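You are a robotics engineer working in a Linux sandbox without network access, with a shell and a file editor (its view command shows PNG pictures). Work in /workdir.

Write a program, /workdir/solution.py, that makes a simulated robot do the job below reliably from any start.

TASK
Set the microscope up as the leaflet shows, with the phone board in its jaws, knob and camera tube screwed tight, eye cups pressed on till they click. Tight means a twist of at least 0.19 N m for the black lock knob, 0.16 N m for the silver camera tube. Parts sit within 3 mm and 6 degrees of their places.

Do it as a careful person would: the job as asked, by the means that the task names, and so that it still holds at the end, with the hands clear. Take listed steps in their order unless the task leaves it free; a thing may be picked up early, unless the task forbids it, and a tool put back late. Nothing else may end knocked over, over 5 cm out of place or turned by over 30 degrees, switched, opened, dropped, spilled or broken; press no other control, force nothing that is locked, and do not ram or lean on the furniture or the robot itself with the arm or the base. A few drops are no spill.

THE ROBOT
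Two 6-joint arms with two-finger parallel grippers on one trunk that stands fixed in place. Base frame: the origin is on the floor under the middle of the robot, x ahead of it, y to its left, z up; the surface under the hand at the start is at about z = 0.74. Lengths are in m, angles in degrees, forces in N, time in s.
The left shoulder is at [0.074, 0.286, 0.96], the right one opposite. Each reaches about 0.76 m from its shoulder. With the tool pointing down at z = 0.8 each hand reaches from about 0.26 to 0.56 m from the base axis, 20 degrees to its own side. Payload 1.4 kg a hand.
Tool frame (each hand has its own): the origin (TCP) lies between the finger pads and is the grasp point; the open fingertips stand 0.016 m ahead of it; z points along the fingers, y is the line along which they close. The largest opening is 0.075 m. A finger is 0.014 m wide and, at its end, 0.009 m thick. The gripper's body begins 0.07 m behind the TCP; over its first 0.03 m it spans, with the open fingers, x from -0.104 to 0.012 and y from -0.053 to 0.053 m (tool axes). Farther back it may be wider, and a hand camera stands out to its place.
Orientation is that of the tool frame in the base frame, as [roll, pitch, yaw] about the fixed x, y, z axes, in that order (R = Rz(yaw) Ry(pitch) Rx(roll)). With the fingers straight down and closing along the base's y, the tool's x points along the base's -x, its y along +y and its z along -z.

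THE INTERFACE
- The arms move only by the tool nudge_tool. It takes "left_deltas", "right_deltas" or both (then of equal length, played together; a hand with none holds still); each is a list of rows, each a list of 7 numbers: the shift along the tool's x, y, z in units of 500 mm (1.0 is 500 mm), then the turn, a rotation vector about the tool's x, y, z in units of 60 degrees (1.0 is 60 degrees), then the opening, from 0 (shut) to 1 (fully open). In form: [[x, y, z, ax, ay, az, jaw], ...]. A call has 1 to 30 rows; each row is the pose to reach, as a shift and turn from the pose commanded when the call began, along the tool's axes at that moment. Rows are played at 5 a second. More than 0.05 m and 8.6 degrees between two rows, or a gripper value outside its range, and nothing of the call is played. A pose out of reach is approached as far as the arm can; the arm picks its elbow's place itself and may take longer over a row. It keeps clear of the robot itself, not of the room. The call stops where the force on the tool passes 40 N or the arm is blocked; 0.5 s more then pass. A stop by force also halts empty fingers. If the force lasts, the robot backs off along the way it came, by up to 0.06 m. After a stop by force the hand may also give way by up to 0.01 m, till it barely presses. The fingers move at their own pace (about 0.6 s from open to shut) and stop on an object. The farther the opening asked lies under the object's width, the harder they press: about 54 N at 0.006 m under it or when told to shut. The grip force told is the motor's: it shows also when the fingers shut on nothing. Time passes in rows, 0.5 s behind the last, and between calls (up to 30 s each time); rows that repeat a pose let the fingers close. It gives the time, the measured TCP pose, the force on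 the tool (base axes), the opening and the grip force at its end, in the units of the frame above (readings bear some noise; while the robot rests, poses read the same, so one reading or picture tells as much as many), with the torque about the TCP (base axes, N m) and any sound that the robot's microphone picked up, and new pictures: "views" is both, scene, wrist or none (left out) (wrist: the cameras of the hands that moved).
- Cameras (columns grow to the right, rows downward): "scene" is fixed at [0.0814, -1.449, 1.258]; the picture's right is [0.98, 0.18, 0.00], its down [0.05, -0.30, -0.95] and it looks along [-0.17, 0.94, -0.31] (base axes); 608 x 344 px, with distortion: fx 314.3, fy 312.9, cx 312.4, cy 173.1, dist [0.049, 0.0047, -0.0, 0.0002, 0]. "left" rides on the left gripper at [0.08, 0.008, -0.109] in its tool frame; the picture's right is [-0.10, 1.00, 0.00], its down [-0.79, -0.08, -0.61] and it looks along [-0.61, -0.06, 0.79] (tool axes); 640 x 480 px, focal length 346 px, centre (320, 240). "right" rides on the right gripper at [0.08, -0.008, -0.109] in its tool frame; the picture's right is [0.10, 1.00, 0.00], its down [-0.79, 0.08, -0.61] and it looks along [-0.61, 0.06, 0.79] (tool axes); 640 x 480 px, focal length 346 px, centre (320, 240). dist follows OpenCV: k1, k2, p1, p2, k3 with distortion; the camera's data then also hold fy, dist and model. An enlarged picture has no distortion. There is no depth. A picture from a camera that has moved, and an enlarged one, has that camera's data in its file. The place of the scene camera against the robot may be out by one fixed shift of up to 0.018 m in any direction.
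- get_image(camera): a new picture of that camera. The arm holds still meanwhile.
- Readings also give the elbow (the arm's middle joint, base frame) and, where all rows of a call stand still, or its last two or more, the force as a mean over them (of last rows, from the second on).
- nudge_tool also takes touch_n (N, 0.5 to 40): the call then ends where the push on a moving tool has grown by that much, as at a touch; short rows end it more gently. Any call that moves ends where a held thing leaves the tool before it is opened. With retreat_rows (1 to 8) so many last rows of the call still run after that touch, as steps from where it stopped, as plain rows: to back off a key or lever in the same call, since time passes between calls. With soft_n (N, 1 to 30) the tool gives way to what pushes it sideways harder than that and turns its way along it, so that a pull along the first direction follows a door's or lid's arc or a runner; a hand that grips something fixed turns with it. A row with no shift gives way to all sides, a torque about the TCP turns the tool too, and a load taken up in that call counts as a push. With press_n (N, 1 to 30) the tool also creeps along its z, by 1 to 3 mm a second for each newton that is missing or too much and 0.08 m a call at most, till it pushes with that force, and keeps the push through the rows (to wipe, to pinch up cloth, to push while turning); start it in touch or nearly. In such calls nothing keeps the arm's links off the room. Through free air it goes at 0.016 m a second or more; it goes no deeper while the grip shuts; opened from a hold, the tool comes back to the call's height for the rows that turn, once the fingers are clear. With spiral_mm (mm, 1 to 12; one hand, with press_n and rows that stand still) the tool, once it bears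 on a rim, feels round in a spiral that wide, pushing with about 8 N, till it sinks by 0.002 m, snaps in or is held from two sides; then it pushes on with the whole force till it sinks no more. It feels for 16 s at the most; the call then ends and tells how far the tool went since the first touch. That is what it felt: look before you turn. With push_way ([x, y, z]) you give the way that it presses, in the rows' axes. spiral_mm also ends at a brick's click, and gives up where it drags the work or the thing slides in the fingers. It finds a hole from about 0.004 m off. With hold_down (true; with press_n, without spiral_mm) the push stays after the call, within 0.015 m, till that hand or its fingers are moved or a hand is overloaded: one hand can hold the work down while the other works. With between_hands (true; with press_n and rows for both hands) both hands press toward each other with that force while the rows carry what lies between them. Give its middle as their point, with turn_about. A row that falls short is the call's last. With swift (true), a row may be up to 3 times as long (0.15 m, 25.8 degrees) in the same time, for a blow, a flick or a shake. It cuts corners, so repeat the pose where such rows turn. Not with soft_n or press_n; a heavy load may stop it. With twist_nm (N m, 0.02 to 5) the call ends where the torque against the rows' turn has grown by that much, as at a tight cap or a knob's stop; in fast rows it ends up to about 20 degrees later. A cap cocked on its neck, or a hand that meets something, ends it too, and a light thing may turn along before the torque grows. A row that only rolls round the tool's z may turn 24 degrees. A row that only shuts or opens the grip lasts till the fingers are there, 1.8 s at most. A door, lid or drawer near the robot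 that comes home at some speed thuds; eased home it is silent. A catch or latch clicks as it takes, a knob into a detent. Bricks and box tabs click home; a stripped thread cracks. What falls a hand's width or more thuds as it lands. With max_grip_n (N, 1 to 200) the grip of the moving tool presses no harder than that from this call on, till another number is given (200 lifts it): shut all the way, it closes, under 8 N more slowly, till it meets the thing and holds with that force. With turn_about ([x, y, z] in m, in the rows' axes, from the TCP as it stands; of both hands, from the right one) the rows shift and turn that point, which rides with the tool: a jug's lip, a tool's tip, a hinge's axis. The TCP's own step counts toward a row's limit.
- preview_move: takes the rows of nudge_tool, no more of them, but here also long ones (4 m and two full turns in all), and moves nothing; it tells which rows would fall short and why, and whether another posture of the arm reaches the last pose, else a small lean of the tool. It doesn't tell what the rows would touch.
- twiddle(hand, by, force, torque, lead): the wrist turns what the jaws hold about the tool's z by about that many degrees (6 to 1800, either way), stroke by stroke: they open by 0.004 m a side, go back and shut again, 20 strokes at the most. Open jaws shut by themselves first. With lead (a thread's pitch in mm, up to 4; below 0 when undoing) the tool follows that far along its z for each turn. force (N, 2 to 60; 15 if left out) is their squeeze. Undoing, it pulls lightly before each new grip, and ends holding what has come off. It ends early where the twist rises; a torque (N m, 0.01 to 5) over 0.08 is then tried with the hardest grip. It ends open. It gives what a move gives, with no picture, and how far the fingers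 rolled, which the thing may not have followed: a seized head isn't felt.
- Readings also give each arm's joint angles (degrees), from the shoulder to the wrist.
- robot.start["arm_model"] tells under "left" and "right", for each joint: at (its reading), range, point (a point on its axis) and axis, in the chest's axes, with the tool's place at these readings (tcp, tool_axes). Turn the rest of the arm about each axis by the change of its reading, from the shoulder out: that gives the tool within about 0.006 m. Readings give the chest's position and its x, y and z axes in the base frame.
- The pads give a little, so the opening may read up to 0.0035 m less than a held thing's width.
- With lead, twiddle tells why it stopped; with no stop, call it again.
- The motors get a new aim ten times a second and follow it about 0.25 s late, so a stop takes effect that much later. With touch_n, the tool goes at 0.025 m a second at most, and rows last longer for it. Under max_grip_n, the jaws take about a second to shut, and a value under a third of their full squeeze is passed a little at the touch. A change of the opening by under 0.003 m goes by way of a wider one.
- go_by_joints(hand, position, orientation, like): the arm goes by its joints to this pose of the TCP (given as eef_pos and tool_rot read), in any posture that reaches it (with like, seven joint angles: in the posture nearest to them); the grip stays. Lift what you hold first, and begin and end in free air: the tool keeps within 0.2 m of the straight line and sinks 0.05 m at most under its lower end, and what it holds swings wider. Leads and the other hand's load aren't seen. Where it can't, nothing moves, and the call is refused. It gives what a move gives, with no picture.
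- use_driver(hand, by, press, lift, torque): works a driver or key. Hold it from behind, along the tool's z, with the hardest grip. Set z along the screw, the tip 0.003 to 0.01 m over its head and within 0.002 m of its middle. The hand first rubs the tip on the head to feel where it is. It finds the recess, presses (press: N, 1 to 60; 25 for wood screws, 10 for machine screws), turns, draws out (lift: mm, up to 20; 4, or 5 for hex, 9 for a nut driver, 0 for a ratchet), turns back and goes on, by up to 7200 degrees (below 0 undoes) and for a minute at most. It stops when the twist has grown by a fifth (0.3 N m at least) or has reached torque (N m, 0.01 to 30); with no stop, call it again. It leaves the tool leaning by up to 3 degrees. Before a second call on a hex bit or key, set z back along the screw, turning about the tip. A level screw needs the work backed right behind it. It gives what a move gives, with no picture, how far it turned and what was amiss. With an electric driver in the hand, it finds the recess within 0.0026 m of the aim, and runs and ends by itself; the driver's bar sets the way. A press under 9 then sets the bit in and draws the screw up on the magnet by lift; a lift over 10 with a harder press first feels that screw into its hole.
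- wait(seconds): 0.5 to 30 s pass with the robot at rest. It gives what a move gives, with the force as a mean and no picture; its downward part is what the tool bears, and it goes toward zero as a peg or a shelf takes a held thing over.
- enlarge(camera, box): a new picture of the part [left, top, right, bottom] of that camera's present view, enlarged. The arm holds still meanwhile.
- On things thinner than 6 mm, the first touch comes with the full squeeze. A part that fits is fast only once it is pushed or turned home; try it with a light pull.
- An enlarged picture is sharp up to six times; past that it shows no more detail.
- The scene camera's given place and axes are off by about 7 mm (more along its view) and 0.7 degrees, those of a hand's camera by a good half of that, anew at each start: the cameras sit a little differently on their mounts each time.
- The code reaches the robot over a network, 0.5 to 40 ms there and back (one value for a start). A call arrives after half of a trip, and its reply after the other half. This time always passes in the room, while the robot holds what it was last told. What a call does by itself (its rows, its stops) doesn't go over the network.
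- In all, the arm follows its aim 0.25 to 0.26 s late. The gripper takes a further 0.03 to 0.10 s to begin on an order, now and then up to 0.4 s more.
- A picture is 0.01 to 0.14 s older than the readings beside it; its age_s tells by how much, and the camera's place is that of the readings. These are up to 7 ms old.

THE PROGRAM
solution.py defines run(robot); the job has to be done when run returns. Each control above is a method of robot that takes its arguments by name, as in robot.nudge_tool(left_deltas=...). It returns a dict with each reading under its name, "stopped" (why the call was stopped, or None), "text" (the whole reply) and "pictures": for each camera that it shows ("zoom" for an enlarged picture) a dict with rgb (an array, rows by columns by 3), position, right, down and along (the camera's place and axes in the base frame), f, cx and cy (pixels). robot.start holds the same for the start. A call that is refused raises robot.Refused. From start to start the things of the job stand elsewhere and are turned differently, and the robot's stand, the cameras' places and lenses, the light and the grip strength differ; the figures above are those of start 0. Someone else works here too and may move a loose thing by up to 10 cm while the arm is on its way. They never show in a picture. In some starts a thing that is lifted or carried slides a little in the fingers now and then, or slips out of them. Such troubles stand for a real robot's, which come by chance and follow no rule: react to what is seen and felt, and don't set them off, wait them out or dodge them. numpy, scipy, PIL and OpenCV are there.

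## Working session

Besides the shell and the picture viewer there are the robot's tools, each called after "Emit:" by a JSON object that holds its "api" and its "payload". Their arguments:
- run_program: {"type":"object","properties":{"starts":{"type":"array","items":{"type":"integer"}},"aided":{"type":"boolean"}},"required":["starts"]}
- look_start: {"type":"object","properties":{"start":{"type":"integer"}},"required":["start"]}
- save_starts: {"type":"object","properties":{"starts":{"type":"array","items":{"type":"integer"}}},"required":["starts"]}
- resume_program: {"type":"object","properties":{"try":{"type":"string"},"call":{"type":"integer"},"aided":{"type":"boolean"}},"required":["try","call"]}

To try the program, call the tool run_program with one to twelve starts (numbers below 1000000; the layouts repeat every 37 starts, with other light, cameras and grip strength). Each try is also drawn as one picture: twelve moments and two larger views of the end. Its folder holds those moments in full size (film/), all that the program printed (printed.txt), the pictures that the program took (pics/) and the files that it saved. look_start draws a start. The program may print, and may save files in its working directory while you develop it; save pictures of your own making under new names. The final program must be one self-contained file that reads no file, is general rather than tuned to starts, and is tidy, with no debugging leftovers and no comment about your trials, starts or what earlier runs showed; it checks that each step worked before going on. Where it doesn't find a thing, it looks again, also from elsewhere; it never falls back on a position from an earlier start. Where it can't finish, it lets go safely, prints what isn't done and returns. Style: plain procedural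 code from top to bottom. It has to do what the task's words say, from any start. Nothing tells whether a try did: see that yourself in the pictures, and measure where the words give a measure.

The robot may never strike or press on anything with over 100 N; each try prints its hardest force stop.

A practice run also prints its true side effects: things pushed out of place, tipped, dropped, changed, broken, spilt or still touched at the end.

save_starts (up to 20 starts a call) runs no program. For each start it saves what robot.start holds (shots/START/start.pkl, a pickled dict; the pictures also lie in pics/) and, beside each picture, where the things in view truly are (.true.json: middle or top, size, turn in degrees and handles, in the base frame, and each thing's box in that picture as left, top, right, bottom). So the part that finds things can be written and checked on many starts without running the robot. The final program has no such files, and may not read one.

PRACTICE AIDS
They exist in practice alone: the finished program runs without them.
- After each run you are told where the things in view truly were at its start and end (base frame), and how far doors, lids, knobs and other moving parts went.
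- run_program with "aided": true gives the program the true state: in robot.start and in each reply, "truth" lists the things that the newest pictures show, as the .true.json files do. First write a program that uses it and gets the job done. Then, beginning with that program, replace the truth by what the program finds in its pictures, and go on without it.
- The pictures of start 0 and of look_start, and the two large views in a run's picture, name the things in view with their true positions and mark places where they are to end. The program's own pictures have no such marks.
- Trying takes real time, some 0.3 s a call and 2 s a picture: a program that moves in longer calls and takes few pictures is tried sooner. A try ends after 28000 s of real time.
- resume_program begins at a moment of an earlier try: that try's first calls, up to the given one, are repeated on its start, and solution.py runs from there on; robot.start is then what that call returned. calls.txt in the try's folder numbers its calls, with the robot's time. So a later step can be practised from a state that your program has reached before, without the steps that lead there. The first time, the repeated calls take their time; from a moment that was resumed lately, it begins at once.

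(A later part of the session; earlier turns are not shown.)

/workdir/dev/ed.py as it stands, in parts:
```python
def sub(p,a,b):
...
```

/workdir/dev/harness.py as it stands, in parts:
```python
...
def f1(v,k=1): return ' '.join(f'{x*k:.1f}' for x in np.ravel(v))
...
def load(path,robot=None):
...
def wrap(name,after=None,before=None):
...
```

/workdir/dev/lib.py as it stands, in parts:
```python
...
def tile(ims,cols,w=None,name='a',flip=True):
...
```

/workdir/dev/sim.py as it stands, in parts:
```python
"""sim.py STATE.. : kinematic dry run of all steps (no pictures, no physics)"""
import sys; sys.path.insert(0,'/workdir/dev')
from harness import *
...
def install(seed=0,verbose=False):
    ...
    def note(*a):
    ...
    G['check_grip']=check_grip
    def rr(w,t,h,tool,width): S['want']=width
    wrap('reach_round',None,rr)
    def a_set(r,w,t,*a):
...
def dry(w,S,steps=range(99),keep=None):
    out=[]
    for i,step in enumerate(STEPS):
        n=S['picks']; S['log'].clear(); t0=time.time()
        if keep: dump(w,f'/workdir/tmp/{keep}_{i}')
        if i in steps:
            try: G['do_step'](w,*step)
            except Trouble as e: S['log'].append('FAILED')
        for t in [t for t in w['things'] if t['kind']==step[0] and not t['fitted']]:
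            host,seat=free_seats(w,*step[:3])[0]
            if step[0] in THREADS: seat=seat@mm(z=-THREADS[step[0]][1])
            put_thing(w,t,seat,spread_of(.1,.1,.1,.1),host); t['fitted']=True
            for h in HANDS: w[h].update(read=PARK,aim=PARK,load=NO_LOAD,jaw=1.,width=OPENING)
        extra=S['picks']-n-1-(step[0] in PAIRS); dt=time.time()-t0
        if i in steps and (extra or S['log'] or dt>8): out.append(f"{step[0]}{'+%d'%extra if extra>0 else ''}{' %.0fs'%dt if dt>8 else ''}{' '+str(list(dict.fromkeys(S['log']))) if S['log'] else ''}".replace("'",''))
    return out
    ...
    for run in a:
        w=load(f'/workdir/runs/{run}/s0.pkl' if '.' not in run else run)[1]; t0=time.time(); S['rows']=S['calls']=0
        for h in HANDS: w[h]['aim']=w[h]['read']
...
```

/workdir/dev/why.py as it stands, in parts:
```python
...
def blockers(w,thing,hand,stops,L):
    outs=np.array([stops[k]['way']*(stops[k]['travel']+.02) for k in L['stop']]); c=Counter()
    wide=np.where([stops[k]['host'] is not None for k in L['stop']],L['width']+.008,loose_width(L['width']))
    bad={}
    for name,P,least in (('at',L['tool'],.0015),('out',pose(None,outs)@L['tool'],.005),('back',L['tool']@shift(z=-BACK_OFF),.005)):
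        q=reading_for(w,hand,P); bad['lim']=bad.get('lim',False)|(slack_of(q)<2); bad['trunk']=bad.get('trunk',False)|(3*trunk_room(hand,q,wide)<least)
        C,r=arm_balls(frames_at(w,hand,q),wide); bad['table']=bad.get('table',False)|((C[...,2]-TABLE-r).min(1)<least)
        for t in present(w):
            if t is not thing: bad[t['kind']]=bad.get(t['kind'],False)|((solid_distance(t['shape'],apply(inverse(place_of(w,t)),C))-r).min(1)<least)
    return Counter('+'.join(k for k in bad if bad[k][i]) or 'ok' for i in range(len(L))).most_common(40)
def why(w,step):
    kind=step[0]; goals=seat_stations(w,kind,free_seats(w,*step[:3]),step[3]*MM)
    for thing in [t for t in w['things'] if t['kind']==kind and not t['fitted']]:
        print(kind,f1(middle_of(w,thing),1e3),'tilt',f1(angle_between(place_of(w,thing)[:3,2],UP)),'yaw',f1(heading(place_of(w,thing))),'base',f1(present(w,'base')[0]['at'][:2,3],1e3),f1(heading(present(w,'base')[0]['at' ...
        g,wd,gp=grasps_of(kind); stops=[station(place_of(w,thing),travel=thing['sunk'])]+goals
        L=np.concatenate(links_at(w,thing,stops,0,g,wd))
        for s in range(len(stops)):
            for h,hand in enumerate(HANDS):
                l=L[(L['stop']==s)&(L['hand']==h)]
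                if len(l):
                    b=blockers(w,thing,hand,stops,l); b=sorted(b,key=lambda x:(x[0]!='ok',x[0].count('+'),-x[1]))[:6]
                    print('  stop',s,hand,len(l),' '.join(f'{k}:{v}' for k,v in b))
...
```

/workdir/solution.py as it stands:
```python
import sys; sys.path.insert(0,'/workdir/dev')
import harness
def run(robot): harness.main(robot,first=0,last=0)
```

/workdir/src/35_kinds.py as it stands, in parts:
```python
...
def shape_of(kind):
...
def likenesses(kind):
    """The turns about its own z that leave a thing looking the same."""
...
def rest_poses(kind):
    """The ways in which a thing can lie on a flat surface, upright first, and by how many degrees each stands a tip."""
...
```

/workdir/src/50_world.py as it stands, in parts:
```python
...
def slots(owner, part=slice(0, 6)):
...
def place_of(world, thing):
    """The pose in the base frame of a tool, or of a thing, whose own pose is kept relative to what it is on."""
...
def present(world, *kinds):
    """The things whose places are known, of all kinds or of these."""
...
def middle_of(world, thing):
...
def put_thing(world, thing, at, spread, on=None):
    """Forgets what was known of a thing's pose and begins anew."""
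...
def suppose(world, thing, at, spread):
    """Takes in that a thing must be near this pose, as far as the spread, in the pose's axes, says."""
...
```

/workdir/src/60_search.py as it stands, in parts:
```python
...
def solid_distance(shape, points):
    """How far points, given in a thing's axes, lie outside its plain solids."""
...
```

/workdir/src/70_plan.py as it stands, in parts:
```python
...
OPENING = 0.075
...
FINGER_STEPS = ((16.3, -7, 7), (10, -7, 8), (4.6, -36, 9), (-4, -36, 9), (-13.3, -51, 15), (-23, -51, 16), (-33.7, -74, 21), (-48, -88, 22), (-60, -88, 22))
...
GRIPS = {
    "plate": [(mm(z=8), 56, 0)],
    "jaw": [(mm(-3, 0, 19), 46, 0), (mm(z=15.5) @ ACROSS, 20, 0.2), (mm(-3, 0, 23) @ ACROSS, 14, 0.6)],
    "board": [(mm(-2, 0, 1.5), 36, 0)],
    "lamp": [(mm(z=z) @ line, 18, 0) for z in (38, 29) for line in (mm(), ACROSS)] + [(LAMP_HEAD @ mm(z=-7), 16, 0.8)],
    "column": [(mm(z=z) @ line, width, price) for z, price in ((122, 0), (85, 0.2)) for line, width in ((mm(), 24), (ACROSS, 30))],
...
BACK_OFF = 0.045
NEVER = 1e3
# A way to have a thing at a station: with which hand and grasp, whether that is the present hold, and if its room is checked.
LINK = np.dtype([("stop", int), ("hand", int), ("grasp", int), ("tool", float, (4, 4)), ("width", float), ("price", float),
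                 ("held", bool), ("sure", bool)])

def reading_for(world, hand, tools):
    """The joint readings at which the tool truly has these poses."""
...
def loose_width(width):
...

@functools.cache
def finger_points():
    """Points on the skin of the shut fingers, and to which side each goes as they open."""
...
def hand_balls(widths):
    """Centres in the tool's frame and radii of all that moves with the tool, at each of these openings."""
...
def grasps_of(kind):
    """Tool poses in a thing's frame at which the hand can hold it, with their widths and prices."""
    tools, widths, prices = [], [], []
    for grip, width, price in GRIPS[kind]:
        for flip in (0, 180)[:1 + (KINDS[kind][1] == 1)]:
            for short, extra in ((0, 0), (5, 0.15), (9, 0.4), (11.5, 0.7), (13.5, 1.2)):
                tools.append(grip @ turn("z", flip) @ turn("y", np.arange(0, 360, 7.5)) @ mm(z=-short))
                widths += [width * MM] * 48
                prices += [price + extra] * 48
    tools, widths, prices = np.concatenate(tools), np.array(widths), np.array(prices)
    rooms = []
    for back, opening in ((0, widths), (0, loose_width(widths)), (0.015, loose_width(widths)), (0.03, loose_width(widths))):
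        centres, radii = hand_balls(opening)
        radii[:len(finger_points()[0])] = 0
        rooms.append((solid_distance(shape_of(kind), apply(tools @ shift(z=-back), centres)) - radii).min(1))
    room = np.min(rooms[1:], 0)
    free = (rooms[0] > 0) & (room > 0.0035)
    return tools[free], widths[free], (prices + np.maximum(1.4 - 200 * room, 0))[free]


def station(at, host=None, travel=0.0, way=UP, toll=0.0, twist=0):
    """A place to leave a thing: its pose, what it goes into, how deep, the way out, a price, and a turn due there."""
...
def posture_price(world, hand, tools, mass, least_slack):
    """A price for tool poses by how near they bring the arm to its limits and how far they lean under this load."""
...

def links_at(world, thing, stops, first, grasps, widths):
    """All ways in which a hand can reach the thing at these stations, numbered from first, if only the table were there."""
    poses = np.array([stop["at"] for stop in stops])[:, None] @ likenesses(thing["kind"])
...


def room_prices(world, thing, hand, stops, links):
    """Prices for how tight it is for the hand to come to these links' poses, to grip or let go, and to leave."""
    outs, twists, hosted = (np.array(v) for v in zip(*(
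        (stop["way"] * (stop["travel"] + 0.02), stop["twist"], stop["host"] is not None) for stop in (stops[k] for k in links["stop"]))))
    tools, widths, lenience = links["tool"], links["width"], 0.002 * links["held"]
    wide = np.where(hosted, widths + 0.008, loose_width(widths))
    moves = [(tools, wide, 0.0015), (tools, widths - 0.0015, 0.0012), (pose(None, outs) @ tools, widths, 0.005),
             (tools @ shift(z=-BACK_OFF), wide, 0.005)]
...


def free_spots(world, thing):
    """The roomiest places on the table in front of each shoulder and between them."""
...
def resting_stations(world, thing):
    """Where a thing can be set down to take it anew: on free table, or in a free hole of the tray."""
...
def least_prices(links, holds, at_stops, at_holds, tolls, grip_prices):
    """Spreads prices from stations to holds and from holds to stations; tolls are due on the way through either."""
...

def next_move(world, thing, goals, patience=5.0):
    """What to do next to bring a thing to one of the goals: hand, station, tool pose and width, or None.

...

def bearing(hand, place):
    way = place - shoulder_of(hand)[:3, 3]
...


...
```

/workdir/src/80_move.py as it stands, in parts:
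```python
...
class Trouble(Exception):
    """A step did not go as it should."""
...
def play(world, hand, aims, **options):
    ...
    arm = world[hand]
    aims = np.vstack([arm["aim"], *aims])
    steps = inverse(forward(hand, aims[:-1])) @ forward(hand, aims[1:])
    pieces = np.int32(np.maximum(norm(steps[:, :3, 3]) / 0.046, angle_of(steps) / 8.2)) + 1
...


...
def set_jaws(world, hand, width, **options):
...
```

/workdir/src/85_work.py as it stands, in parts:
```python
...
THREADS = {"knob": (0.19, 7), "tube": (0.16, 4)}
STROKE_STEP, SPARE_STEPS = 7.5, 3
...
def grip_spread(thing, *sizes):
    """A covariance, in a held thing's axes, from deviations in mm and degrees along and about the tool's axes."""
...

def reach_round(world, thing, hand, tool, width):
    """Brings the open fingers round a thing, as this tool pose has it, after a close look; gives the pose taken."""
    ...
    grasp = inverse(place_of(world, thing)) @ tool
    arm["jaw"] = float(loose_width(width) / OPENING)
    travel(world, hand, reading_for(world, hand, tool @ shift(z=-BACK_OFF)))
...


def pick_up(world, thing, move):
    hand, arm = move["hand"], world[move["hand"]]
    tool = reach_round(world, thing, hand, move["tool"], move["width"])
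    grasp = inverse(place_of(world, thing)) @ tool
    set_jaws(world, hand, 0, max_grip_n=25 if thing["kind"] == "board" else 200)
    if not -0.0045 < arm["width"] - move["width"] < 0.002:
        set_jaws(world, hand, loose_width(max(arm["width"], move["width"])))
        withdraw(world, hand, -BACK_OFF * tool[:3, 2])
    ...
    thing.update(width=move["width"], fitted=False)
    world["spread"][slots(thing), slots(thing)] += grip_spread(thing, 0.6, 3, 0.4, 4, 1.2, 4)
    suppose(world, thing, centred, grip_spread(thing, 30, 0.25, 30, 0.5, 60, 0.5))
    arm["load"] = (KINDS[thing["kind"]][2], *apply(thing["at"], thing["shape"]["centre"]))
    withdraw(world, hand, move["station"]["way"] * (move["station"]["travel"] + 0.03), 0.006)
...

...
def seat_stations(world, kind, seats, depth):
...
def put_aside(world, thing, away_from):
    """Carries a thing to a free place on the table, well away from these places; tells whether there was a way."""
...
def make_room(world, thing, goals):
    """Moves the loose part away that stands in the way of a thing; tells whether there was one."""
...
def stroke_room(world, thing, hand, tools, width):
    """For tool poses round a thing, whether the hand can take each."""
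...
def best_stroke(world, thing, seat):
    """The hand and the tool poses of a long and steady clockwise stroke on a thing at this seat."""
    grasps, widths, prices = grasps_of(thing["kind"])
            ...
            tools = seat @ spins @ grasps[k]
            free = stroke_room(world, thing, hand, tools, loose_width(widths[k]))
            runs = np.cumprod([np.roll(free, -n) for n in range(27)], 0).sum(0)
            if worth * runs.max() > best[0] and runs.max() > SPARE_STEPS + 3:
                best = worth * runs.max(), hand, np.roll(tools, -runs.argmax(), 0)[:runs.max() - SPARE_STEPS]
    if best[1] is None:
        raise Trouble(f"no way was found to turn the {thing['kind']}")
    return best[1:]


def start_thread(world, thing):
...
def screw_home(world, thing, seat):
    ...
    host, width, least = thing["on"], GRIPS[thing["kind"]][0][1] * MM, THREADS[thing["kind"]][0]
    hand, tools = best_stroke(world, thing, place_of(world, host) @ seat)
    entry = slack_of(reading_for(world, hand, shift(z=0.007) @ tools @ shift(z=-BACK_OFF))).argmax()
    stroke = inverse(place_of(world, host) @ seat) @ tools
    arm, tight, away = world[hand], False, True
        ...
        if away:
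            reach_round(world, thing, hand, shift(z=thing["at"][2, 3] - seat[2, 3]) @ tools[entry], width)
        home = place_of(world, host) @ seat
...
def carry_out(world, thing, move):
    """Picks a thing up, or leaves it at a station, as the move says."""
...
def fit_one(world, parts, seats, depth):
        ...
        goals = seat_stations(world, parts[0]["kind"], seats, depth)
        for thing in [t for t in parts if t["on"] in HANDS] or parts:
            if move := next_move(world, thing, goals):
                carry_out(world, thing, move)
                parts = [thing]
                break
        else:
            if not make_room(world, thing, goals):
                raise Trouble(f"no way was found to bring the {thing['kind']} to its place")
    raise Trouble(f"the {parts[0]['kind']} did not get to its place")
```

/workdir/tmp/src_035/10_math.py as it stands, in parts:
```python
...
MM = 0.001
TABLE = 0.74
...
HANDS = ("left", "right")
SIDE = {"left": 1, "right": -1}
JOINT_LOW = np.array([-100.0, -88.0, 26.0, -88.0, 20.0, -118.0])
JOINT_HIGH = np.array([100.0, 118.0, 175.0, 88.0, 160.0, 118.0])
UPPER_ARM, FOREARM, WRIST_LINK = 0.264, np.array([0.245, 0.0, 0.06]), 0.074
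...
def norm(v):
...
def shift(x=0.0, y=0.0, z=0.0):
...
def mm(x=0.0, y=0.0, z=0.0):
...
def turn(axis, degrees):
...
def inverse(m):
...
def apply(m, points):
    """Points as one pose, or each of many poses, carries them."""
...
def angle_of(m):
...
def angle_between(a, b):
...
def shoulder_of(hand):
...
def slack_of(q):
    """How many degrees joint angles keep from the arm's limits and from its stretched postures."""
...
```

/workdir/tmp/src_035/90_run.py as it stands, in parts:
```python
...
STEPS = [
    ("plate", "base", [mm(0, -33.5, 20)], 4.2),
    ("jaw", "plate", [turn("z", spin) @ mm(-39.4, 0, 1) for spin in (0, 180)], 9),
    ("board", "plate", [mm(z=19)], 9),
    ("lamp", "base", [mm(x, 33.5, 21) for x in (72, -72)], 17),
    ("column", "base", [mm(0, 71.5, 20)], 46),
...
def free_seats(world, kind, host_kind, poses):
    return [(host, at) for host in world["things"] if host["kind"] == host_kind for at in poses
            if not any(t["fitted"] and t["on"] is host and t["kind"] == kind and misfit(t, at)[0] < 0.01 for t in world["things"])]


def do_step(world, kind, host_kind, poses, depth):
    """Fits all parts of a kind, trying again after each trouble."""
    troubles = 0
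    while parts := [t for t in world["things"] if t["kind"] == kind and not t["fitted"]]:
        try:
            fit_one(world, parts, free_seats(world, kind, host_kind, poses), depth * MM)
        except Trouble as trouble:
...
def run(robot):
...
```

```bash
cd /workdir && cp -r src tmp/src_038 && cat > tmp/e1.py <<'E'
import sys; sys.path.insert(0,'/workdir/dev')
from ed import sub
P='/workdir/src/70_plan.py'
s=open(P).read()
a=s.index('def links_at('); b=s.index('def room_prices(')
s=s[:a]+'''def within_reach(world, thing, **fields):
    """Makes links of these tool poses, for each hand those that it can reach."""
    links, found = np.zeros(len(fields["tool"]), LINK), []
    for name, values in fields.items():
        links[name] = values
    for h, hand in enumerate(HANDS):
        some = links[norm(links["tool"][:, :3, 3] - shoulder_of(hand)[:3, 3]) < 0.8]
        if len(some):
            some["hand"] = h
            some["price"] += posture_price(world, hand, some["tool"], KINDS[thing["kind"]][2], np.where(some["held"], 1.5, 3.5))
            found.append(some[some["price"] < NEVER])
    return found


def links_at(world, thing, stops, first, grasps, widths):
    """All ways in which a hand can reach the thing at the stations from the first on, if only the table were there."""
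    if len(stops) == first:
        return []
    poses = np.array([stop["at"] for stop in stops[first:]])[:, None] @ likenesses(thing["kind"])
    levels, which = np.unique(poses[..., 2, :].reshape(-1, 4).round(4), axis=0, return_inverse=True)
    heights = np.einsum("li,gij->lgj", levels, grasps)
    centres, radii = hand_balls(widths + 0.008)
    lowest = (np.einsum("lgi,gbi->lgb", heights[..., :3], centres) - radii).min(2) + heights[..., 3]
    spot, grasp = np.nonzero(((lowest > TABLE - 0.002) & (heights[..., 2] < 0.2))[which.ravel()])
    stop, width = first + spot // poses.shape[1], widths[grasp]
    hosted = np.array([each["host"] is not None for each in stops])[stop]
    return within_reach(world, thing, stop=stop, grasp=grasp, tool=poses.reshape(-1, 4, 4)[spot] @ grasps[grasp], width=width,
                        opening=np.where(hosted, width + 0.008, loose_width(width)),
                        held=(thing["on"] in HANDS) & (grasp == len(grasps) - 1))


def skewed_links(world, thing, grasps, widths, count=6000):
    """Ways to take a thing that lies awkwardly: the fingers come a little aside or askew, and square it as they shut."""
    shape, at, rng = thing["shape"], place_of(world, thing), np.random.default_rng(0)
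    squares = likenesses(thing["kind"])[:, None] @ grasps
    spot, grasp = (v[rng.integers(len(v), size=count)] for v in np.nonzero((at @ squares)[..., 2, 2] < -0.35))
    skews = rng.uniform(-1, 1, (3, count)) * rng.uniform(0.2, 1, (3, count))
    aside, lean, spin = skews * np.array([5] + [6 if thing["sunk"] else 32] * 2)[:, None]
    tools = squares[spot, grasp] @ mm(aside, 0, 8) @ turn("x", lean) @ turn("z", spin) @ mm(z=-8)
    x, y, z = np.moveaxis(apply(inverse(tools), shape["skin"]), -1, 0) / MM
    between = (z < 19) & (x < 9) & (x > np.interp(z, *np.array(FINGER_STEPS)[::-1, :2].T) - 3)
    low, high = y.min(1, initial=0, where=between), y.max(1, initial=0, where=between)
    margin = rng.uniform(3, 7, count)
    tools, openings = tools @ mm(y=(low + high) / 2), np.maximum((high - low) * MM, widths[grasp]) + 2 * margin * MM
    free = (openings <= OPENING) & (own_room(shape, tools, openings, (0, 0.015)) > 0.0025)
    prices = 3 + 3 * (skews ** 2).sum(0) + 6 / margin
    return within_reach(world, thing, grasp=grasp[free], tool=at @ tools[free], width=widths[grasp][free],
                        opening=openings[free], price=prices[free], skewed=True)


'''+s[b:]
a=s.index('def next_move('); b=s.index('def bearing(')
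s=s[:a]+'''def cheapest_start(world, thing, stops, ends, links, grip_prices):
    """The first link of the cheapest chain of stations and holds that leads to one of the stations 1 to ends.

    Only links that may matter are checked for room. Gives the links that are left, that link or None, and the price."""
    held, prices, batch = thing["on"] in HANDS, np.tile(grip_prices, 2), 60
    tolls = np.array([stop["toll"] * (k > ends) for k, stop in enumerate(stops)])
    while True:
        k, holds = links["stop"], links["hand"] * len(grip_prices) + links["grasp"]
        from_stops, from_holds, to_stops, to_holds = (np.full(n, NEVER) for n in (len(stops), len(prices)) * 2)
        from_stops[0], from_holds[holds[links["held"]]], to_stops[1:1 + ends] = NEVER * held, 0, 0
        least_prices(links, holds, from_stops, from_holds, tolls, prices)
        least_prices(links, holds, to_stops, to_holds, tolls, prices)
        taking, leaving = from_stops[k] + to_holds[holds], from_holds[holds] + to_stops[k]
        totals = links["price"] + tolls[k] + prices[holds] + np.minimum(taking, leaving)
        order = np.argsort(totals)[:(totals < NEVER).sum()]
        starts = order[links["held"][order] if held else k[order] == 0]
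        if not len(starts):
            return links, None, NEVER
        if links["sure"][totals < totals[starts[0]] + 1e-6].all():
            return links, links[starts[0]], totals[starts[0]]
        unsure, batch = order[~links["sure"][order]], min(2 * batch, 1000)
        unsure = np.r_[unsure[k[unsure] <= ends][:batch], unsure[k[unsure] > ends][:batch // 2]]
        for h, hand in enumerate(HANDS):
            if len(some := unsure[links["hand"][unsure] == h]):
                links["price"][some] += room_prices(world, thing, hand, stops, links[some])
        links["sure"][unsure] = True
        links = links[links["price"] < NEVER]


def next_move(world, thing, goals):
    """What to do next to bring a thing to one of the goals: hand, station, tool pose and so on, or None.

    Stops on the way, and then skewed grips, are thought of only if there is no good way without them."""
    grasps, widths, grip_prices = grasps_of(thing["kind"])
    held = thing["on"] in HANDS
    if held:
        grasps, widths, grip_prices = np.vstack([grasps, inverse(thing["at"])[None]]), np.r_[widths, thing["width"]], np.r_[grip_prices, 0]
    stops, links = [station(place_of(world, thing), travel=thing["sunk"])] + goals, np.zeros(0, LINK)
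    for stage, good_enough in enumerate((5, 13, NEVER)):
        first = len(stops) * stage
        if stage == 1:
            stops += resting_stations(world, thing)
        if stage < 2:
            links = np.concatenate([links, *links_at(world, thing, stops, max(first, held), grasps, widths)])
        elif not held:
            links = np.concatenate([links, *skewed_links(world, thing, grasps, widths)])
        links = links[~links["held"] | (links["hand"] == (thing["on"] == "right"))]
        links, link, price = cheapest_start(world, thing, stops, len(goals), links, grip_prices)
        if price < good_enough:
            squares = stops[link["stop"]]["at"] @ likenesses(thing["kind"]) @ grasps[link["grasp"]]
            return {"hand": HANDS[link["hand"]], "station": stops[link["stop"]], "price": price,
                    "square": squares[angle_of(inverse(link["tool"]) @ squares).argmin()],
                    **{name: link[name] for name in ("tool", "width", "opening", "skewed")}}
    return None


'''+s[b:]
open(P,'w').write(s)
sub(P,'''# A way to have a thing at a station: with which hand and grasp, whether that is the present hold, and if its room is checked.
LINK = np.dtype([("stop", int), ("hand", int), ("grasp", int), ("tool", float, (4, 4)), ("width", float), ("price", float),
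                 ("held", bool), ("sure", bool)])''','''# A way to have a thing at a station: with which hand and grasp, whether that is the present hold, and if its room is checked.
LINK = np.dtype([("stop", int), ("hand", int), ("grasp", int), ("tool", float, (4, 4)), ("width", float), ("opening", float),
                 ("price", float), ("held", bool), ("skewed", bool), ("sure", bool)])''')
sub(P,'''    rooms = []
    for back, opening in ((0, widths), (0, loose_width(widths)), (0.015, loose_width(widths)), (0.03, loose_width(widths))):
        centres, radii = hand_balls(opening)
        radii[:len(finger_points()[0])] = 0
        rooms.append((solid_distance(shape_of(kind), apply(tools @ shift(z=-back), centres)) - radii).min(1))
    room = np.min(rooms[1:], 0)
    free = (rooms[0] > 0) & (room > 0.0035)
''','''    room = own_room(shape_of(kind), tools, loose_width(widths), (0, 0.015, 0.03))
    free = (own_room(shape_of(kind), tools, widths, [0]) > 0) & (room > 0.0035)
''')
sub(P,'''@functools.cache
def grasps_of(kind):''','''def own_room(shape, tools, openings, backs):
    """How far the hand keeps from a thing at tool poses in the thing's frame, and so far back from them."""
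    centres, radii = hand_balls(openings)
    radii[:len(finger_points()[0])] = 0
    return np.min([(solid_distance(shape, apply(tools @ shift(z=-back), centres)) - radii).min(1) for back in backs], 0)


@functools.cache
def grasps_of(kind):''')
sub(P,'''    outs, twists, hosted = (np.array(v) for v in zip(*(
        (stop["way"] * (stop["travel"] + 0.02), stop["twist"], stop["host"] is not None) for stop in (stops[k] for k in links["stop"]))))
    tools, widths, lenience = links["tool"], links["width"], 0.002 * links["held"]
    wide = np.where(hosted, widths + 0.008, loose_width(widths))
''','''    outs = np.array([stops[k]["way"] * (stops[k]["travel"] + 0.02) for k in links["stop"]])
    twists = np.array([stops[k]["twist"] for k in links["stop"]])
    tools, widths, wide, lenience = links["tool"], links["width"], links["opening"], 0.002 * links["held"]
''')
sub(P,'''    spot, grasp = (v[rng.integers(len(v), size=count)] for v in np.nonzero((at @ squares)[..., 2, 2] < -0.35))
''','''    spot, grasp = rng.choice(np.argwhere((at @ squares)[..., 2, 2] < -0.35), count).T
''')
W='/workdir/src/85_work.py'
sub(W,'''def reach_round(world, thing, hand, tool, width):''','''def reach_round(world, thing, hand, tool, opening):''')
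sub(W,'''float(loose_width(width) / OPENING)''','''float(opening / OPENING)''')
sub(W,'''tools[entry], width)''','''tools[entry], loose_width(width))''')
sub(W,'''    tool = reach_round(world, thing, hand, move["tool"], move["width"])
    grasp = inverse(place_of(world, thing)) @ tool
''','''    tool = reach_round(world, thing, hand, move["tool"], move["opening"])
    grasp = inverse(place_of(world, thing)) @ tool
    if move["skewed"]:
        skew = inverse(move["square"]) @ move["tool"]
        grasp = grasp @ inverse(skew) @ shift(x=skew[0, 3])
''')
sub(W,'''set_jaws(world, hand, loose_width(max(arm["width"], move["width"])))''','''set_jaws(world, hand, max(arm["width"] + 0.008, move["opening"]))''')
sub(W,'''    world["spread"][slots(thing), slots(thing)] += grip_spread(thing, 0.6, 3, 0.4, 4, 1.2, 4)
    suppose(world, thing, centred, grip_spread(thing, 30, 0.25, 30, 0.5, 60, 0.5))
''','''    if move["skewed"]:
        thing["at"] = centred
        put_thing(world, thing, centred, grip_spread(thing, 2.5, 0.3, 2.5, 0.6, 7, 0.6), hand)
    else:
        world["spread"][slots(thing), slots(thing)] += grip_spread(thing, 0.6, 3, 0.4, 4, 1.2, 4)
        suppose(world, thing, centred, grip_spread(thing, 30, 0.25, 30, 0.5, 60, 0.5))
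''')
# best stroke with a feasible entry
sub(W,'''            free = stroke_room(world, thing, hand, tools, loose_width(widths[k]))
            runs = np.cumprod([np.roll(free, -n) for n in range(27)], 0).sum(0)
            if worth * runs.max() > best[0] and runs.max() > SPARE_STEPS + 3:
                best = worth * runs.max(), hand, np.roll(tools, -runs.argmax(), 0)[:runs.max() - SPARE_STEPS]
''','''            free = stroke_room(world, thing, hand, tools, loose_width(widths[k]))
            runs = np.cumprod([np.roll(free, -n) for n in range(27)], 0).sum(0)
            if worth * runs.max() > best[0] and runs.max() > SPARE_STEPS + 3:
                tools = np.roll(tools, -runs.argmax(), 0)[:runs.max() - SPARE_STEPS]
                entries = shift(z=0.007) @ tools @ shift(z=-BACK_OFF)
                ease = slack_of(reading_for(world, hand, entries)) * stroke_room(world, thing, hand, entries, loose_width(widths[k]))
                if ease.max() > 0:
                    best = worth * runs.max(), hand, tools, ease.argmax()
''')
sub(W,'''    """The hand and the tool poses of a long and steady clockwise stroke on a thing at this seat."""''','''    """The hand and the tool poses of a long and steady clockwise stroke on a thing at this seat, and where to enter it."""''')
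sub(W,'''    hand, tools = best_stroke(world, thing, place_of(world, host) @ seat)
    entry = slack_of(reading_for(world, hand, shift(z=0.007) @ tools @ shift(z=-BACK_OFF))).argmax()
''','''    hand, tools, entry = best_stroke(world, thing, place_of(world, host) @ seat)
''')
sub(W,'''        for thing in [t for t in parts if t["on"] in HANDS] or parts:
            if move := next_move(world, thing, goals):
                carry_out(world, thing, move)
                parts = [thing]
                break
        else:
            if not make_room(world, thing, goals):
                raise Trouble(f"no way was found to bring the {thing['kind']} to its place")
''','''        parts = [t for t in parts if t["on"] in HANDS] or parts
        moves = []
        for thing in parts:
            if not any(move["price"] < 6 for _, move in moves) and (move := next_move(world, thing, goals)):
                moves.append((thing, move))
        if moves:
            thing, move = min(moves, key=lambda pair: pair[1]["price"])
            carry_out(world, thing, move)
            parts = [thing]
        elif not any(make_room(world, thing, goals) for thing in parts):
            raise Trouble(f"no way was found to bring the {parts[0]['kind']} to its place")
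''')
M='/workdir/src/80_move.py'
sub(M,'''    aims = np.vstack([arm["aim"], *aims])
''','''    aims = np.vstack([arm["aim"], np.clip(np.vstack([*aims]), JOINT_LOW - [40, 0, 20, 0, 15, 0], JOINT_HIGH + [40, 0, 0, 0, 15, 0])])
''')
sub('/workdir/src/10_math.py','''JOINT_LOW = np.array([-100.0, -88.0, 26.0, -88.0, 20.0, -118.0])
JOINT_HIGH = np.array([100.0, 118.0, 175.0, 88.0, 160.0, 118.0])''','''JOINT_LOW = np.array([-100.0, -87.8, 26.0, -87.8, 20.0, -117.8])
JOINT_HIGH = np.array([100.0, 117.8, 174.8, 87.8, 160.0, 117.8])''')
R='/workdir/src/90_run.py'
sub(R,'''def do_step(''','''def clear_ahead(world):
    """Moves those parts away from the base that would be hard to get at once the microscope stands tall."""
    future, awkward = dict(world, things=[dict(thing) for thing in world["things"]]), []
    base = middle_of(world, present(world, "base")[0])
    for kind, host_kind, poses, depth in STEPS:
        for real, thing in zip(world["things"], future["things"]):
            if thing["kind"] == kind and not thing["fitted"]:
                seats = free_seats(future, kind, host_kind, poses)
                if not thing["lost"] and host_kind != "base" and norm(middle_of(future, thing) - base) < 0.3:
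                    move = next_move(future, thing, seat_stations(future, kind, seats, depth * MM))
                    awkward += [real] * (move is None or bool(move["skewed"]))
                thing.update(on=seats[0][0], at=seats[0][1], fitted=True, lost=False)
    for thing in awkward:
        put_aside(world, thing, base[None])


def do_step(''')
sub(R,'''    troubles = 0
''','''    troubles = 0
    if kind == "column":
        clear_ahead(world)
''')
sub(R,'''t["fitted"] and t["on"] is host and t["kind"] == kind''','''t["fitted"] and t["kind"] == kind and t["on"]["slot"] == host["slot"]''')
S='/workdir/dev/sim.py'
sub(S,'''        w=load(f'/workdir/runs/{run}/s0.pkl' if '.' not in run else run)[1]''','''        w=load(f'/workdir/tmp/w{run}.pkl' if run.isdigit() else f'/workdir/runs/{run}/s0.pkl' if '.' not in run else run)[1]''')
sub(S,'''def rr(w,t,h,tool,width): S['want']=width
    wrap('reach_round',None,rr)''','''def rr(w,t,h,tool,opening): S['want']=GRIPS[t['kind']][0][1]*MM if t['kind'] in THREADS else S['want']
    wrap('reach_round',None,rr)
    def pp(w,t,m):
        S['want']=m['width']
        if m['skewed']: note('skew',f1(angle_of(inverse(m['square'])@m['tool'])))
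    wrap('pick_up',None,pp)''')
sub(S,'''        if keep: dump''','''        if keep and steps==range(99): dump''')
sub('/workdir/dev/why.py','''L=np.concatenate(links_at(w,thing,stops,0,g,wd))''','''L=np.concatenate(links_at(w,thing,stops,0,g,wd)+skewed_links(w,thing,g,wd))''')
sub('/workdir/dev/why.py','''wide=np.where([stops[k]['host'] is not None for k in L['stop']],L['width']+.008,loose_width(L['width']))''','''wide=L['opening']''')
E
python tmp/e1.py && grep -n "skin" src/20_mesh.py && (python dev/sim.py 1 3 4 5 > tmp/o1.txt 2>&1 & python dev/sim.py 6 7 8 16 > tmp/o2.txt 2>&1; wait; cat tmp/o1.txt tmp/o2.txt)
```

```text
Traceback (most recent call last):
  File "/workdir/tmp/e1.py", line 116, in <module>
    sub(P,'''# A way to have a thing at a station: with which hand and grasp, whether that is the present hold, and if its room is checked.
    ~~~^^^^^^^^^^^^^^^^^^^^^^^^^^^^^^^^^^^^^^^^^^^^^^^^^^^^^^^^^^^^^^^^^^^^^^^^^^^^^^^^^^^^^^^^^^^^^^^^^^^^^^^^^^^^^^^^^^^^^^^^^^^^^^^^^^^^
  File "/workdir/dev/ed.py", line 2, in sub
    p='/workdir/'+p; s=open(p).read(); assert s.count(a)>=1,(p,a); open(p,'w').write(s.replace(a,b))
                       ~~~~^^^
FileNotFoundError: [Errno 2] No such file or directory: '/workdir//workdir/src/70_plan.py'
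```

```bash
cd /workdir && cp tmp/src_038/70_plan.py src/ && cat > dev/ed.py <<'E'
import os,sys
def sub(p,a,b):
    p=os.path.join('/workdir',p); s=open(p).read()
    if s.count(a)<1: print('NOT FOUND',p,a[:70]); sys.exit(1)
    open(p,'w').write(s.replace(a,b))
def cut(p,a,b,new):
    p=os.path.join('/workdir',p); s=open(p).read(); i=s.index(a); j=s.index(b,i+1) if b else len(s)
    open(p,'w').write(s[:i]+new+s[j:])
E
python tmp/e1.py 2>&1 | tail -3 && grep -n "skin" src/20_mesh.py && (python dev/sim.py 1 3 4 5 > tmp/o1.txt 2>&1 & python dev/sim.py 6 7 8 16 > tmp/o2.txt 2>&1; wait; tail -n 8 tmp/o1.txt tmp/o2.txt | cut -c1-500)
```

```text
19:    """A skin through rings of points. The rings run anticlockwise and follow the outline upward outside."""
115:    skin = (c[:, 0] * (1 - s) + c[:, 1] * s) * (1 - t) + (c[:, 3] * (1 - s) + c[:, 2] * s) * t
120:            "centre": centre, "skin": skin, "main": np.bincount(paints[picked]).argmax(), "solids": solids, "corners": np.array(bounds)}
Still running in the background as job /tmp/bash_jobs.1000/60aede0a64f7 (pid 7487).
```

```bash
cd /workdir && tail -n 8 tmp/o1.txt tmp/o2.txt | cut -c1-600
```

```text
==> tmp/o1.txt <==
1 139s rows 2486 calls 203: jaw+1 11s; lamp 48s [FIND lamp, no way was found to bring the lamp to its plac, FAILED]; column+2 21s [ASIDE eyepiece]; arm 15s [no way was found to bring the arm to its place, FAILED]; knob [LIMIT glide 17.5 62.5 14.5 92.8 109.7 67.7, stroke 17 t29, LIMIT reach_round 18.0 60.0 16.2 93.2 109.1 66.4]; tube [stroke 24 t14]; eyepiece 9s; cup 9s
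3 169s rows 2493 calls 222: jaw+2 22s; lamp 80s [no way was found to bring the lamp to its plac, FAILED]; column+3 19s [ASIDE body, skew 18.0]; knob [LIMIT glide 35.1 53.2 29.6 92.0 110.9 73.1, stroke 18 t29, LIMIT reach_round 34.9 52.4 31.0 90.8 110.2 71.0]; tube [LIMIT glide 42.2 55.5 19.8 97.3 67.9 -76.8, stroke 23 t14, LIMIT travel 41.1 54.4 21.0 96.5 68.1 -76.0]; eyepiece 9s; cup 12s
4 157s rows 2689 calls 211: jaw 63s [no way was found to bring the jaw to its place, FAILED]; lamp 21s [no way was found to bring the lamp to its plac, FAILED]; knob [stroke 24 t0]; body+1; tube [LIMIT glide 51.4 61.0 13.1 94.1 66.7 -65.9, stroke 24 t7, LIMIT travel 49.5 58.4 14.3 95.3 66.8 -66.0]; eyepiece 9s; cup+2 22s
5 154s rows 2760 calls 237: jaw 44s [no way was found to bring the jaw to its place, FAILED]; board [skew 16.4]; lamp+5 43s [skew 1.0]; arm [skew 19.3]; knob [stroke 24 t0]; tube 12s [stroke 24 t7]; eyepiece 12s

==> tmp/o2.txt <==
6 171s rows 2546 calls 202: plate 18s [no way was found to bring the plate to its pla, FAILED]; jaw+2 18s; board [skew 22.5]; lamp 67s [no way was found to bring the lamp to its plac, FAILED]; knob [stroke 24 t0]; tube [LIMIT glide 57.9 47.2 36.6 92.4 64.5 -79.1, stroke 24 t7, LIMIT travel 57.9 45.7 37.2 92.4 64.5 -79.1]; eyepiece 9s; cup+1 19s
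7 198s rows 3671 calls 316: jaw+4 78s; lamp+5 40s; column+2 30s [ASIDE sleeve, skew 15.7, ASIDE cup, skew 7.8]; sleeve+1; arm+1; knob [LIMIT glide 22.2 61.2 13.8 101.3 111.1 72.6, stroke 17 t22, LIMIT reach_round 22.1 60.3 15.3 100.1 110.5 70.3]; tube [stroke 24 t14]; eyepiece 10s; cup 10s
8 170s rows 2157 calls 180: jaw 10s [skew 18.3]; lamp 97s [no way was found to bring the lamp to its plac, FAILED]; column 10s; knob [LIMIT glide 48.8 48.9 40.5 92.1 100.9 -80.4, stroke 23 t15, LIMIT reach_round 48.5 48.6 40.8 91.7 100.6 -78.6]; tube [LIMIT glide 45.8 36.9 53.1 94.4 73.7 -110.5, stroke 24 t7, LIMIT reach_round 45.9 36.8 53.1 94.1 73.9 -108.3]; eyepiece 9s; cup 13s
```

```bash
cd /workdir && (python dev/why.py 1:6 3:3 4:1 4:3 > tmp/o1.txt 2>&1 & python dev/why.py 5:1 6:0 6:3 8:3 > tmp/o2.txt 2>&1; wait; cat tmp/o1.txt tmp/o2.txt | grep -v "stop [12]" | cut -c1-170)
```

```text
arm 620.3 -540.0 764.6 tilt 0.0 yaw -67.5 base 484.8 -194.9 -90.3
  stop 0 right 161 ok:4 table:35 body:17 knob:8 table+knob:57 table+body:3
lamp 343.9 480.4 748.6 tilt 89.4 yaw 15.1 base 405.2 -48.2 -89.0
  stop 0 left 4933 ok:872 table:2837 eyepiece:113 lim:25 table+eyepiece:505 lim+table:309
lamp 282.7 269.4 749.1 tilt 90.1 yaw 25.8 base 405.2 -48.2 -89.0
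  stop 0 left 4019 ok:83 tray:309 table:308 trunk:3 eyepiece:1 table+tray:2472
  stop 0 right 1321 ok:5 tray:30 table:28 lim:1 table+tray:1227 lim+table:2
jaw 513.8 138.6 753.2 tilt 0.2 yaw -159.2 base 333.9 -113.8 92.1
  stop 0 left 1952 ok:495 table:234 tray:174 column:57 lim:16 table+tray:691
  stop 0 right 429 ok:28 tray:52 table:17 lim:1 table+tray:243 table+lamp:23
jaw 203.1 158.5 752.8 tilt 178.4 yaw -1.7 base 333.9 -113.8 92.1
  stop 0 left 3778 trunk:563 tray:12 trunk+table:1466 table+tray:406 trunk+tray:4 trunk+table+tray:531
  stop 0 right 2773 trunk:410 tray:3 lim:1 trunk+table:1930 table+tray:46 lim+trunk:21
lamp 499.2 31.7 748.5 tilt 90.5 yaw 37.5 base 333.9 -113.8 92.1
  stop 0 left 1581 ok:234 table:1007 lim:4 table+tray:325 lim+table:5 table+base:1
  stop 0 right 1374 ok:171 table:856 lim:13 tray:1 table+tray:319 lim+table:8
lamp 582.7 -36.8 747.5 tilt 93.4 yaw 122.9 base 333.9 -113.8 92.1
  stop 0 left 18 table+column:18
  stop 0 right 226 table+sleeve:2 table+sleeve+camera:224
jaw 336.3 374.3 753.2 tilt 0.2 yaw 169.3 base 408.0 -130.2 178.1
  stop 0 left 3355 ok:169 column:852 table:426 trunk:71 tube:35 tray:16
  stop 0 right 37 table+tray:9 table+tube:3 table+tray+tube:25
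jaw 559.5 122.6 749.3 tilt 88.9 yaw 118.6 base 408.0 -130.2 178.1
  stop 0 left 2529 tray:73 table+tray:1128 lim+tray:15 table+tray+lamp:634 lim+table+tray:159 table+tray+cup:138
  stop 0 right 351 table+base+tray:21 table+tray+camera:5 table+base+tray+camera:129 table+tray+camera+eyepiece:60 table+base+tray+camera+eyepiece:97 table+base+tray+lamp
plate 205.4 -302.0 744.7 tilt 0.2 yaw 84.9 base 265.4 -128.2 -93.9
  stop 0 left 620 table:19 trunk:3 table+base:134 trunk+table:84 trunk+base:4 trunk+table+base:374
  stop 0 right 2543 table:114 trunk:92 trunk+table:1179 table+base:27 table+body:21 lim+table:7
lamp 491.2 -124.3 748.6 tilt 90.0 yaw 30.1 base 265.4 -128.2 -93.9
  stop 0 left 1342 ok:33 table:464 lamp:8 table+lamp:176 table+tray:133 table+base:10
  stop 0 right 3917 ok:348 table:1966 lim:16 lamp:8 table+lamp:357 lim+table:249
lamp 388.1 14.4 748.9 tilt 91.2 yaw -20.0 base 265.4 -128.2 -93.9
  stop 0 left 2248 ok:229 table:999 eyepiece:23 lim:11 tray:2 base:1
  stop 0 right 2528 ok:267 table:1144 eyepiece:23 lim:11 tray:2 table+eyepiece:272
lamp 212.8 309.1 748.3 tilt 88.8 yaw -144.4 base 345.8 -8.7 -93.0
  stop 0 left 3102 tray:108 trunk:93 table+tray:978 trunk+tray:285 trunk+table:65 trunk+table+tray:750
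lamp 262.1 138.0 748.2 tilt 89.7 yaw 64.8 base 345.8 -8.7 -93.0
  stop 0 left 1209 trunk+tray:302 trunk+table+tray:818 lim+trunk+tray:1 lim+trunk+table+tray:88
  stop 0 right 5170 tray:159 trunk+tray:649 table+tray:286 tray+camera:18 lim+tray:2 trunk+table+tray:3698
```

```bash
cd /workdir && cat > dev/top.py <<'E'
"""top.py S:STEP:x,y .. : plan view of a world round a place (x up, y left), 50 mm grid"""
import sys; sys.path.insert(0,'/workdir/dev')
from harness import *
def plan(w,c,half=.13,n=300):
    im=np.full((n,n,3),255,np.uint8); P=lambda p:np.int32(np.stack([(c[1]-p[...,1]),(c[0]-p[...,0])],-1)/half*n/2+n/2)
    for g in np.arange(-.7,.9,.05):
        cv2.line(im,P(np.array([g,-1])),P(np.array([g,1])),(235,235,235)); cv2.line(im,P(np.array([-1,g])),P(np.array([1,g])),(235,235,235))
    cv2.line(im,P(np.array([.167,-.47])),P(np.array([.167,.47])),(0,0,255))
    F=[]
    for t in present(w):
        at=place_of(w,t); pts=apply(at,t['shape']['points'])
        for f,p,nn in zip(t['shape']['faces'],t['shape']['paints'],t['shape']['normals']@at[:3,:3].T):
            if nn[2]>.05: F.append((pts[f][:,2].mean()+1e-4*(PALETTE[p].sum()<150),P(pts[f]),tuple(map(int,np.clip(PALETTE[p][::-1]*(.6+.4*nn[2])+20,0,235)))))
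    for z,p,col in sorted(F,key=lambda f:f[0]): cv2.fillConvexPoly(im,p,col)
    cv2.rectangle(im,(0,0),(n-1,n-1),0); return im
if __name__=='__main__':
    ims=[]
    for a in sys.argv[1:]:
        s,i,c=a.split(':'); w=load(f'/workdir/tmp/dry{s}_{i}.pkl' if '/' not in s else s)[1]; ims.append((a,plan(w,eval(c))))
    tile(ims,4,flip=False)
E
python dev/top.py 1:6:.6,-.52 3:3:.3,.3 4:1:.22,.16 4:3:.56,-.04 5:1:.54,.12 6:0:.22,-.3 8:3:.24,.3 8:3:.26,.14
```

```text
(no output)
```

View /workdir/tmp/a.png

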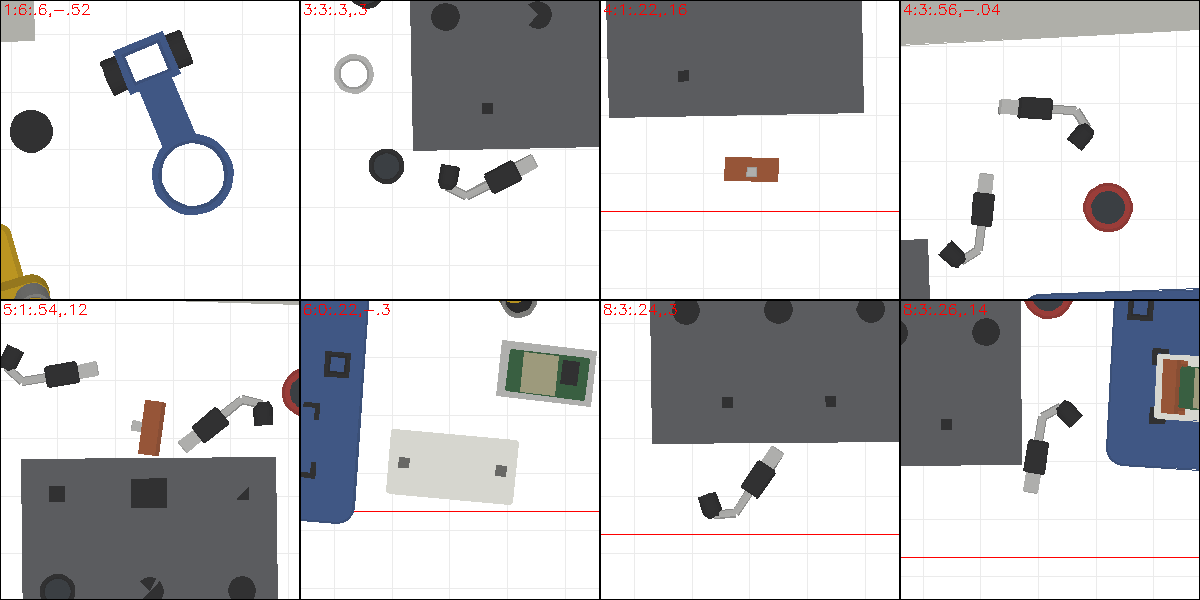

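```bash
cd /workdir && cat > tmp/t30.py <<'E'
import sys; sys.path.insert(0,'/workdir/dev')
from why import *
for a in sys.argv[1:]:
    w=load(f'/workdir/tmp/dry{a}_3.pkl')[1]; step=STEPS[3]; thing=[t for t in w['things'] if t['kind']=='lamp'][0]
    goals=seat_stations(w,'lamp',free_seats(w,*step[:3]),step[3]*MM); g,wd,gp=grasps_of('lamp')
    stops=[station(place_of(w,thing))]+goals+resting_stations(w,thing)
    L=np.concatenate(links_at(w,thing,stops,1,g,wd)); th=angle_between(g[:,:3,2],-UP); cam=g[:,2,0]>0
    print(a,len(g),'grasps',len(L),'links',f1(free_spots(w,thing)[:,:2],1e3))
    for h,hand in enumerate(HANDS):
        for s in (1,2):
            l=L[(L['stop']==s)&(L['hand']==h)]; ok=l[room_prices(w,thing,hand,stops,l)<NEVER] if len(l) else l
            G_=ok['grasp']; out=[]
            for name,m in (('x+',g[G_,0,2]<-.1),('x-',g[G_,0,2]>.1),('y+',g[G_,1,2]<-.1),('y-',g[G_,1,2]>.1)):
                out.append(name+':'+'/'.join(f"{th[G_[m&(cam[G_]==c)]].max(initial=0):.0f}" for c in (1,0)))
            r=L[(L['stop']>2)&(L['hand']==h)&np.isin(L['grasp'],G_)]; r=r[room_prices(w,thing,hand,stops,r)<NEVER] if len(r) else r
            print(' ',hand,'goal',s,len(ok),' '.join(out),'rest links',Counter(round(float(angle_between(stops[k]['at'][:3,2],UP))) for k in r['stop']))
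rests=rest_poses('lamp'); print([np.round(r[2,:3],2) for r in rests[0]],rests[1])
for r in rests[0]:
    T=shift(z=TABLE)@r@g; c,rad=hand_balls(wd+.016); ok=((apply(T,c)[...,2]-rad).min(1)>TABLE+.0015)
    print(np.round(r[2,:3],2),'least theta cam-to-head',th[ok&cam].min(initial=999).round(),'cam-to-peg',th[ok&~cam].min(initial=999).round())
E
python tmp/t30.py 3 6 2>&1 | cut -c1-200
```

```text
3 1577 grasps 13538 links 380.0 -470.0 590.0 25.0 260.0 445.0 590.0 355.0
  left goal 1 35 x+:0/0 x-:0/0 y+:0/0 y-:0/60 rest links Counter({0: 123})
  left goal 2 67 x+:0/0 x-:0/0 y+:0/0 y-:0/60 rest links Counter({0: 307})
  right goal 1 86 x+:45/0 x-:0/0 y+:0/0 y-:0/60 rest links Counter({90: 10, 0: 4})
  right goal 2 59 x+:0/0 x-:0/0 y+:0/0 y-:0/60 rest links Counter({0: 4})
6 1577 grasps 16184 links 470.0 -230.0 470.0 -155.0 485.0 -95.0 605.0 175.0
  left goal 1 8 x+:0/0 x-:0/0 y+:0/0 y-:15/0 rest links Counter({0: 41})
  left goal 2 45 x+:0/0 x-:0/0 y+:7/0 y-:0/30 rest links Counter({0: 233})
  right goal 1 69 x+:0/0 x-:0/0 y+:38/0 y-:0/23 rest links Counter({69: 226, 0: 32})
  right goal 2 61 x+:0/0 x-:0/0 y+:30/0 y-:23/23 rest links Counter({69: 107, 0: 32})
[array([0.  , 0.93, 0.36]), array([1., 0., 0.]), array([-1.,  0.,  0.]), array([ 0., -1.,  0.])] [np.float64(12.803186454253686), np.float64(15.524344654652495), np.float64(15.524344654652495), np.flo
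[0.   0.93 0.36] least theta cam-to-head 23.0 cam-to-peg 30.0
[1. 0. 0.] least theta cam-to-head 45.0 cam-to-peg 98.0
[-1.  0.  0.] least theta cam-to-head 45.0 cam-to-peg 98.0
[ 0. -1.  0.] least theta cam-to-head 45.0 cam-to-peg 68.0
```

```bash
cd /workdir && cat > tmp/t31.py <<'E'
import sys; sys.path.insert(0,'/workdir/dev')
from why import *
import cProfile,pstats
w=load(f'/workdir/tmp/dry7_3.pkl')[1]; step=STEPS[3]; thing=[t for t in w['things'] if t['kind']=='lamp'][1]
goals=seat_stations(w,'lamp',free_seats(w,*step[:3]),step[3]*MM); grasps_of('lamp'); rest_poses('lamp')
n=[0]; wrap('room_at',None,lambda w,h,q,*a,**k:n.__setitem__(0,n[0]+len(q)))
cProfile.run('m=next_move(w,thing,goals)','/tmp/p'); print(n,m and m['price'],len(finger_points()[0]),len(thing['shape']['skin']))
pstats.Stats('/tmp/p').sort_stats('cumtime').print_stats(22)
E
python tmp/t31.py 2>&1 | grep -v "^$" | sed 's#/workdir/src/##' | cut -c1-110 | awk 'NR==1||NR>7{print $1,$2,$4,$6}' | head -24; python -c "
import numpy; print(numpy.__version__)"
```

```text
[3758] 14.625928224636244 400 
1 0.000 6.909 <string>:1(<module>)
1 0.022 6.909 70_plan.py:348(next_move)
257 0.972 3.769 60_search.py:232(solid_distance)
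1 0.062 3.688 70_plan.py:240(skewed_links)
1 0.016 3.132 70_plan.py:169(own_room)
3 0.126 2.677 70_plan.py:319(cheapest_start)
12 0.017 2.402 70_plan.py:259(room_prices)
45 0.001 2.156 /workdir/dev/harness.py:47(g)
45 0.141 2.154 70_plan.py:99(room_at)
3540 1.482 1.511 10_math.py:66(apply)
3888 1.404 1.404 {method
2104 0.005 1.331 {method
45 0.006 0.569 70_plan.py:89(trunk_room)
1961 0.557 0.557 {built-in
90 0.007 0.526 70_plan.py:48(frames_at)
1957 0.097 0.512 10_math.py:25(norm)
141 0.004 0.469 50_world.py:57(joint_errors)
141 0.004 0.465 10_math.py:132(weight_torques)
276 0.055 0.463 10_math.py:105(link_frames)
2.3.5
```

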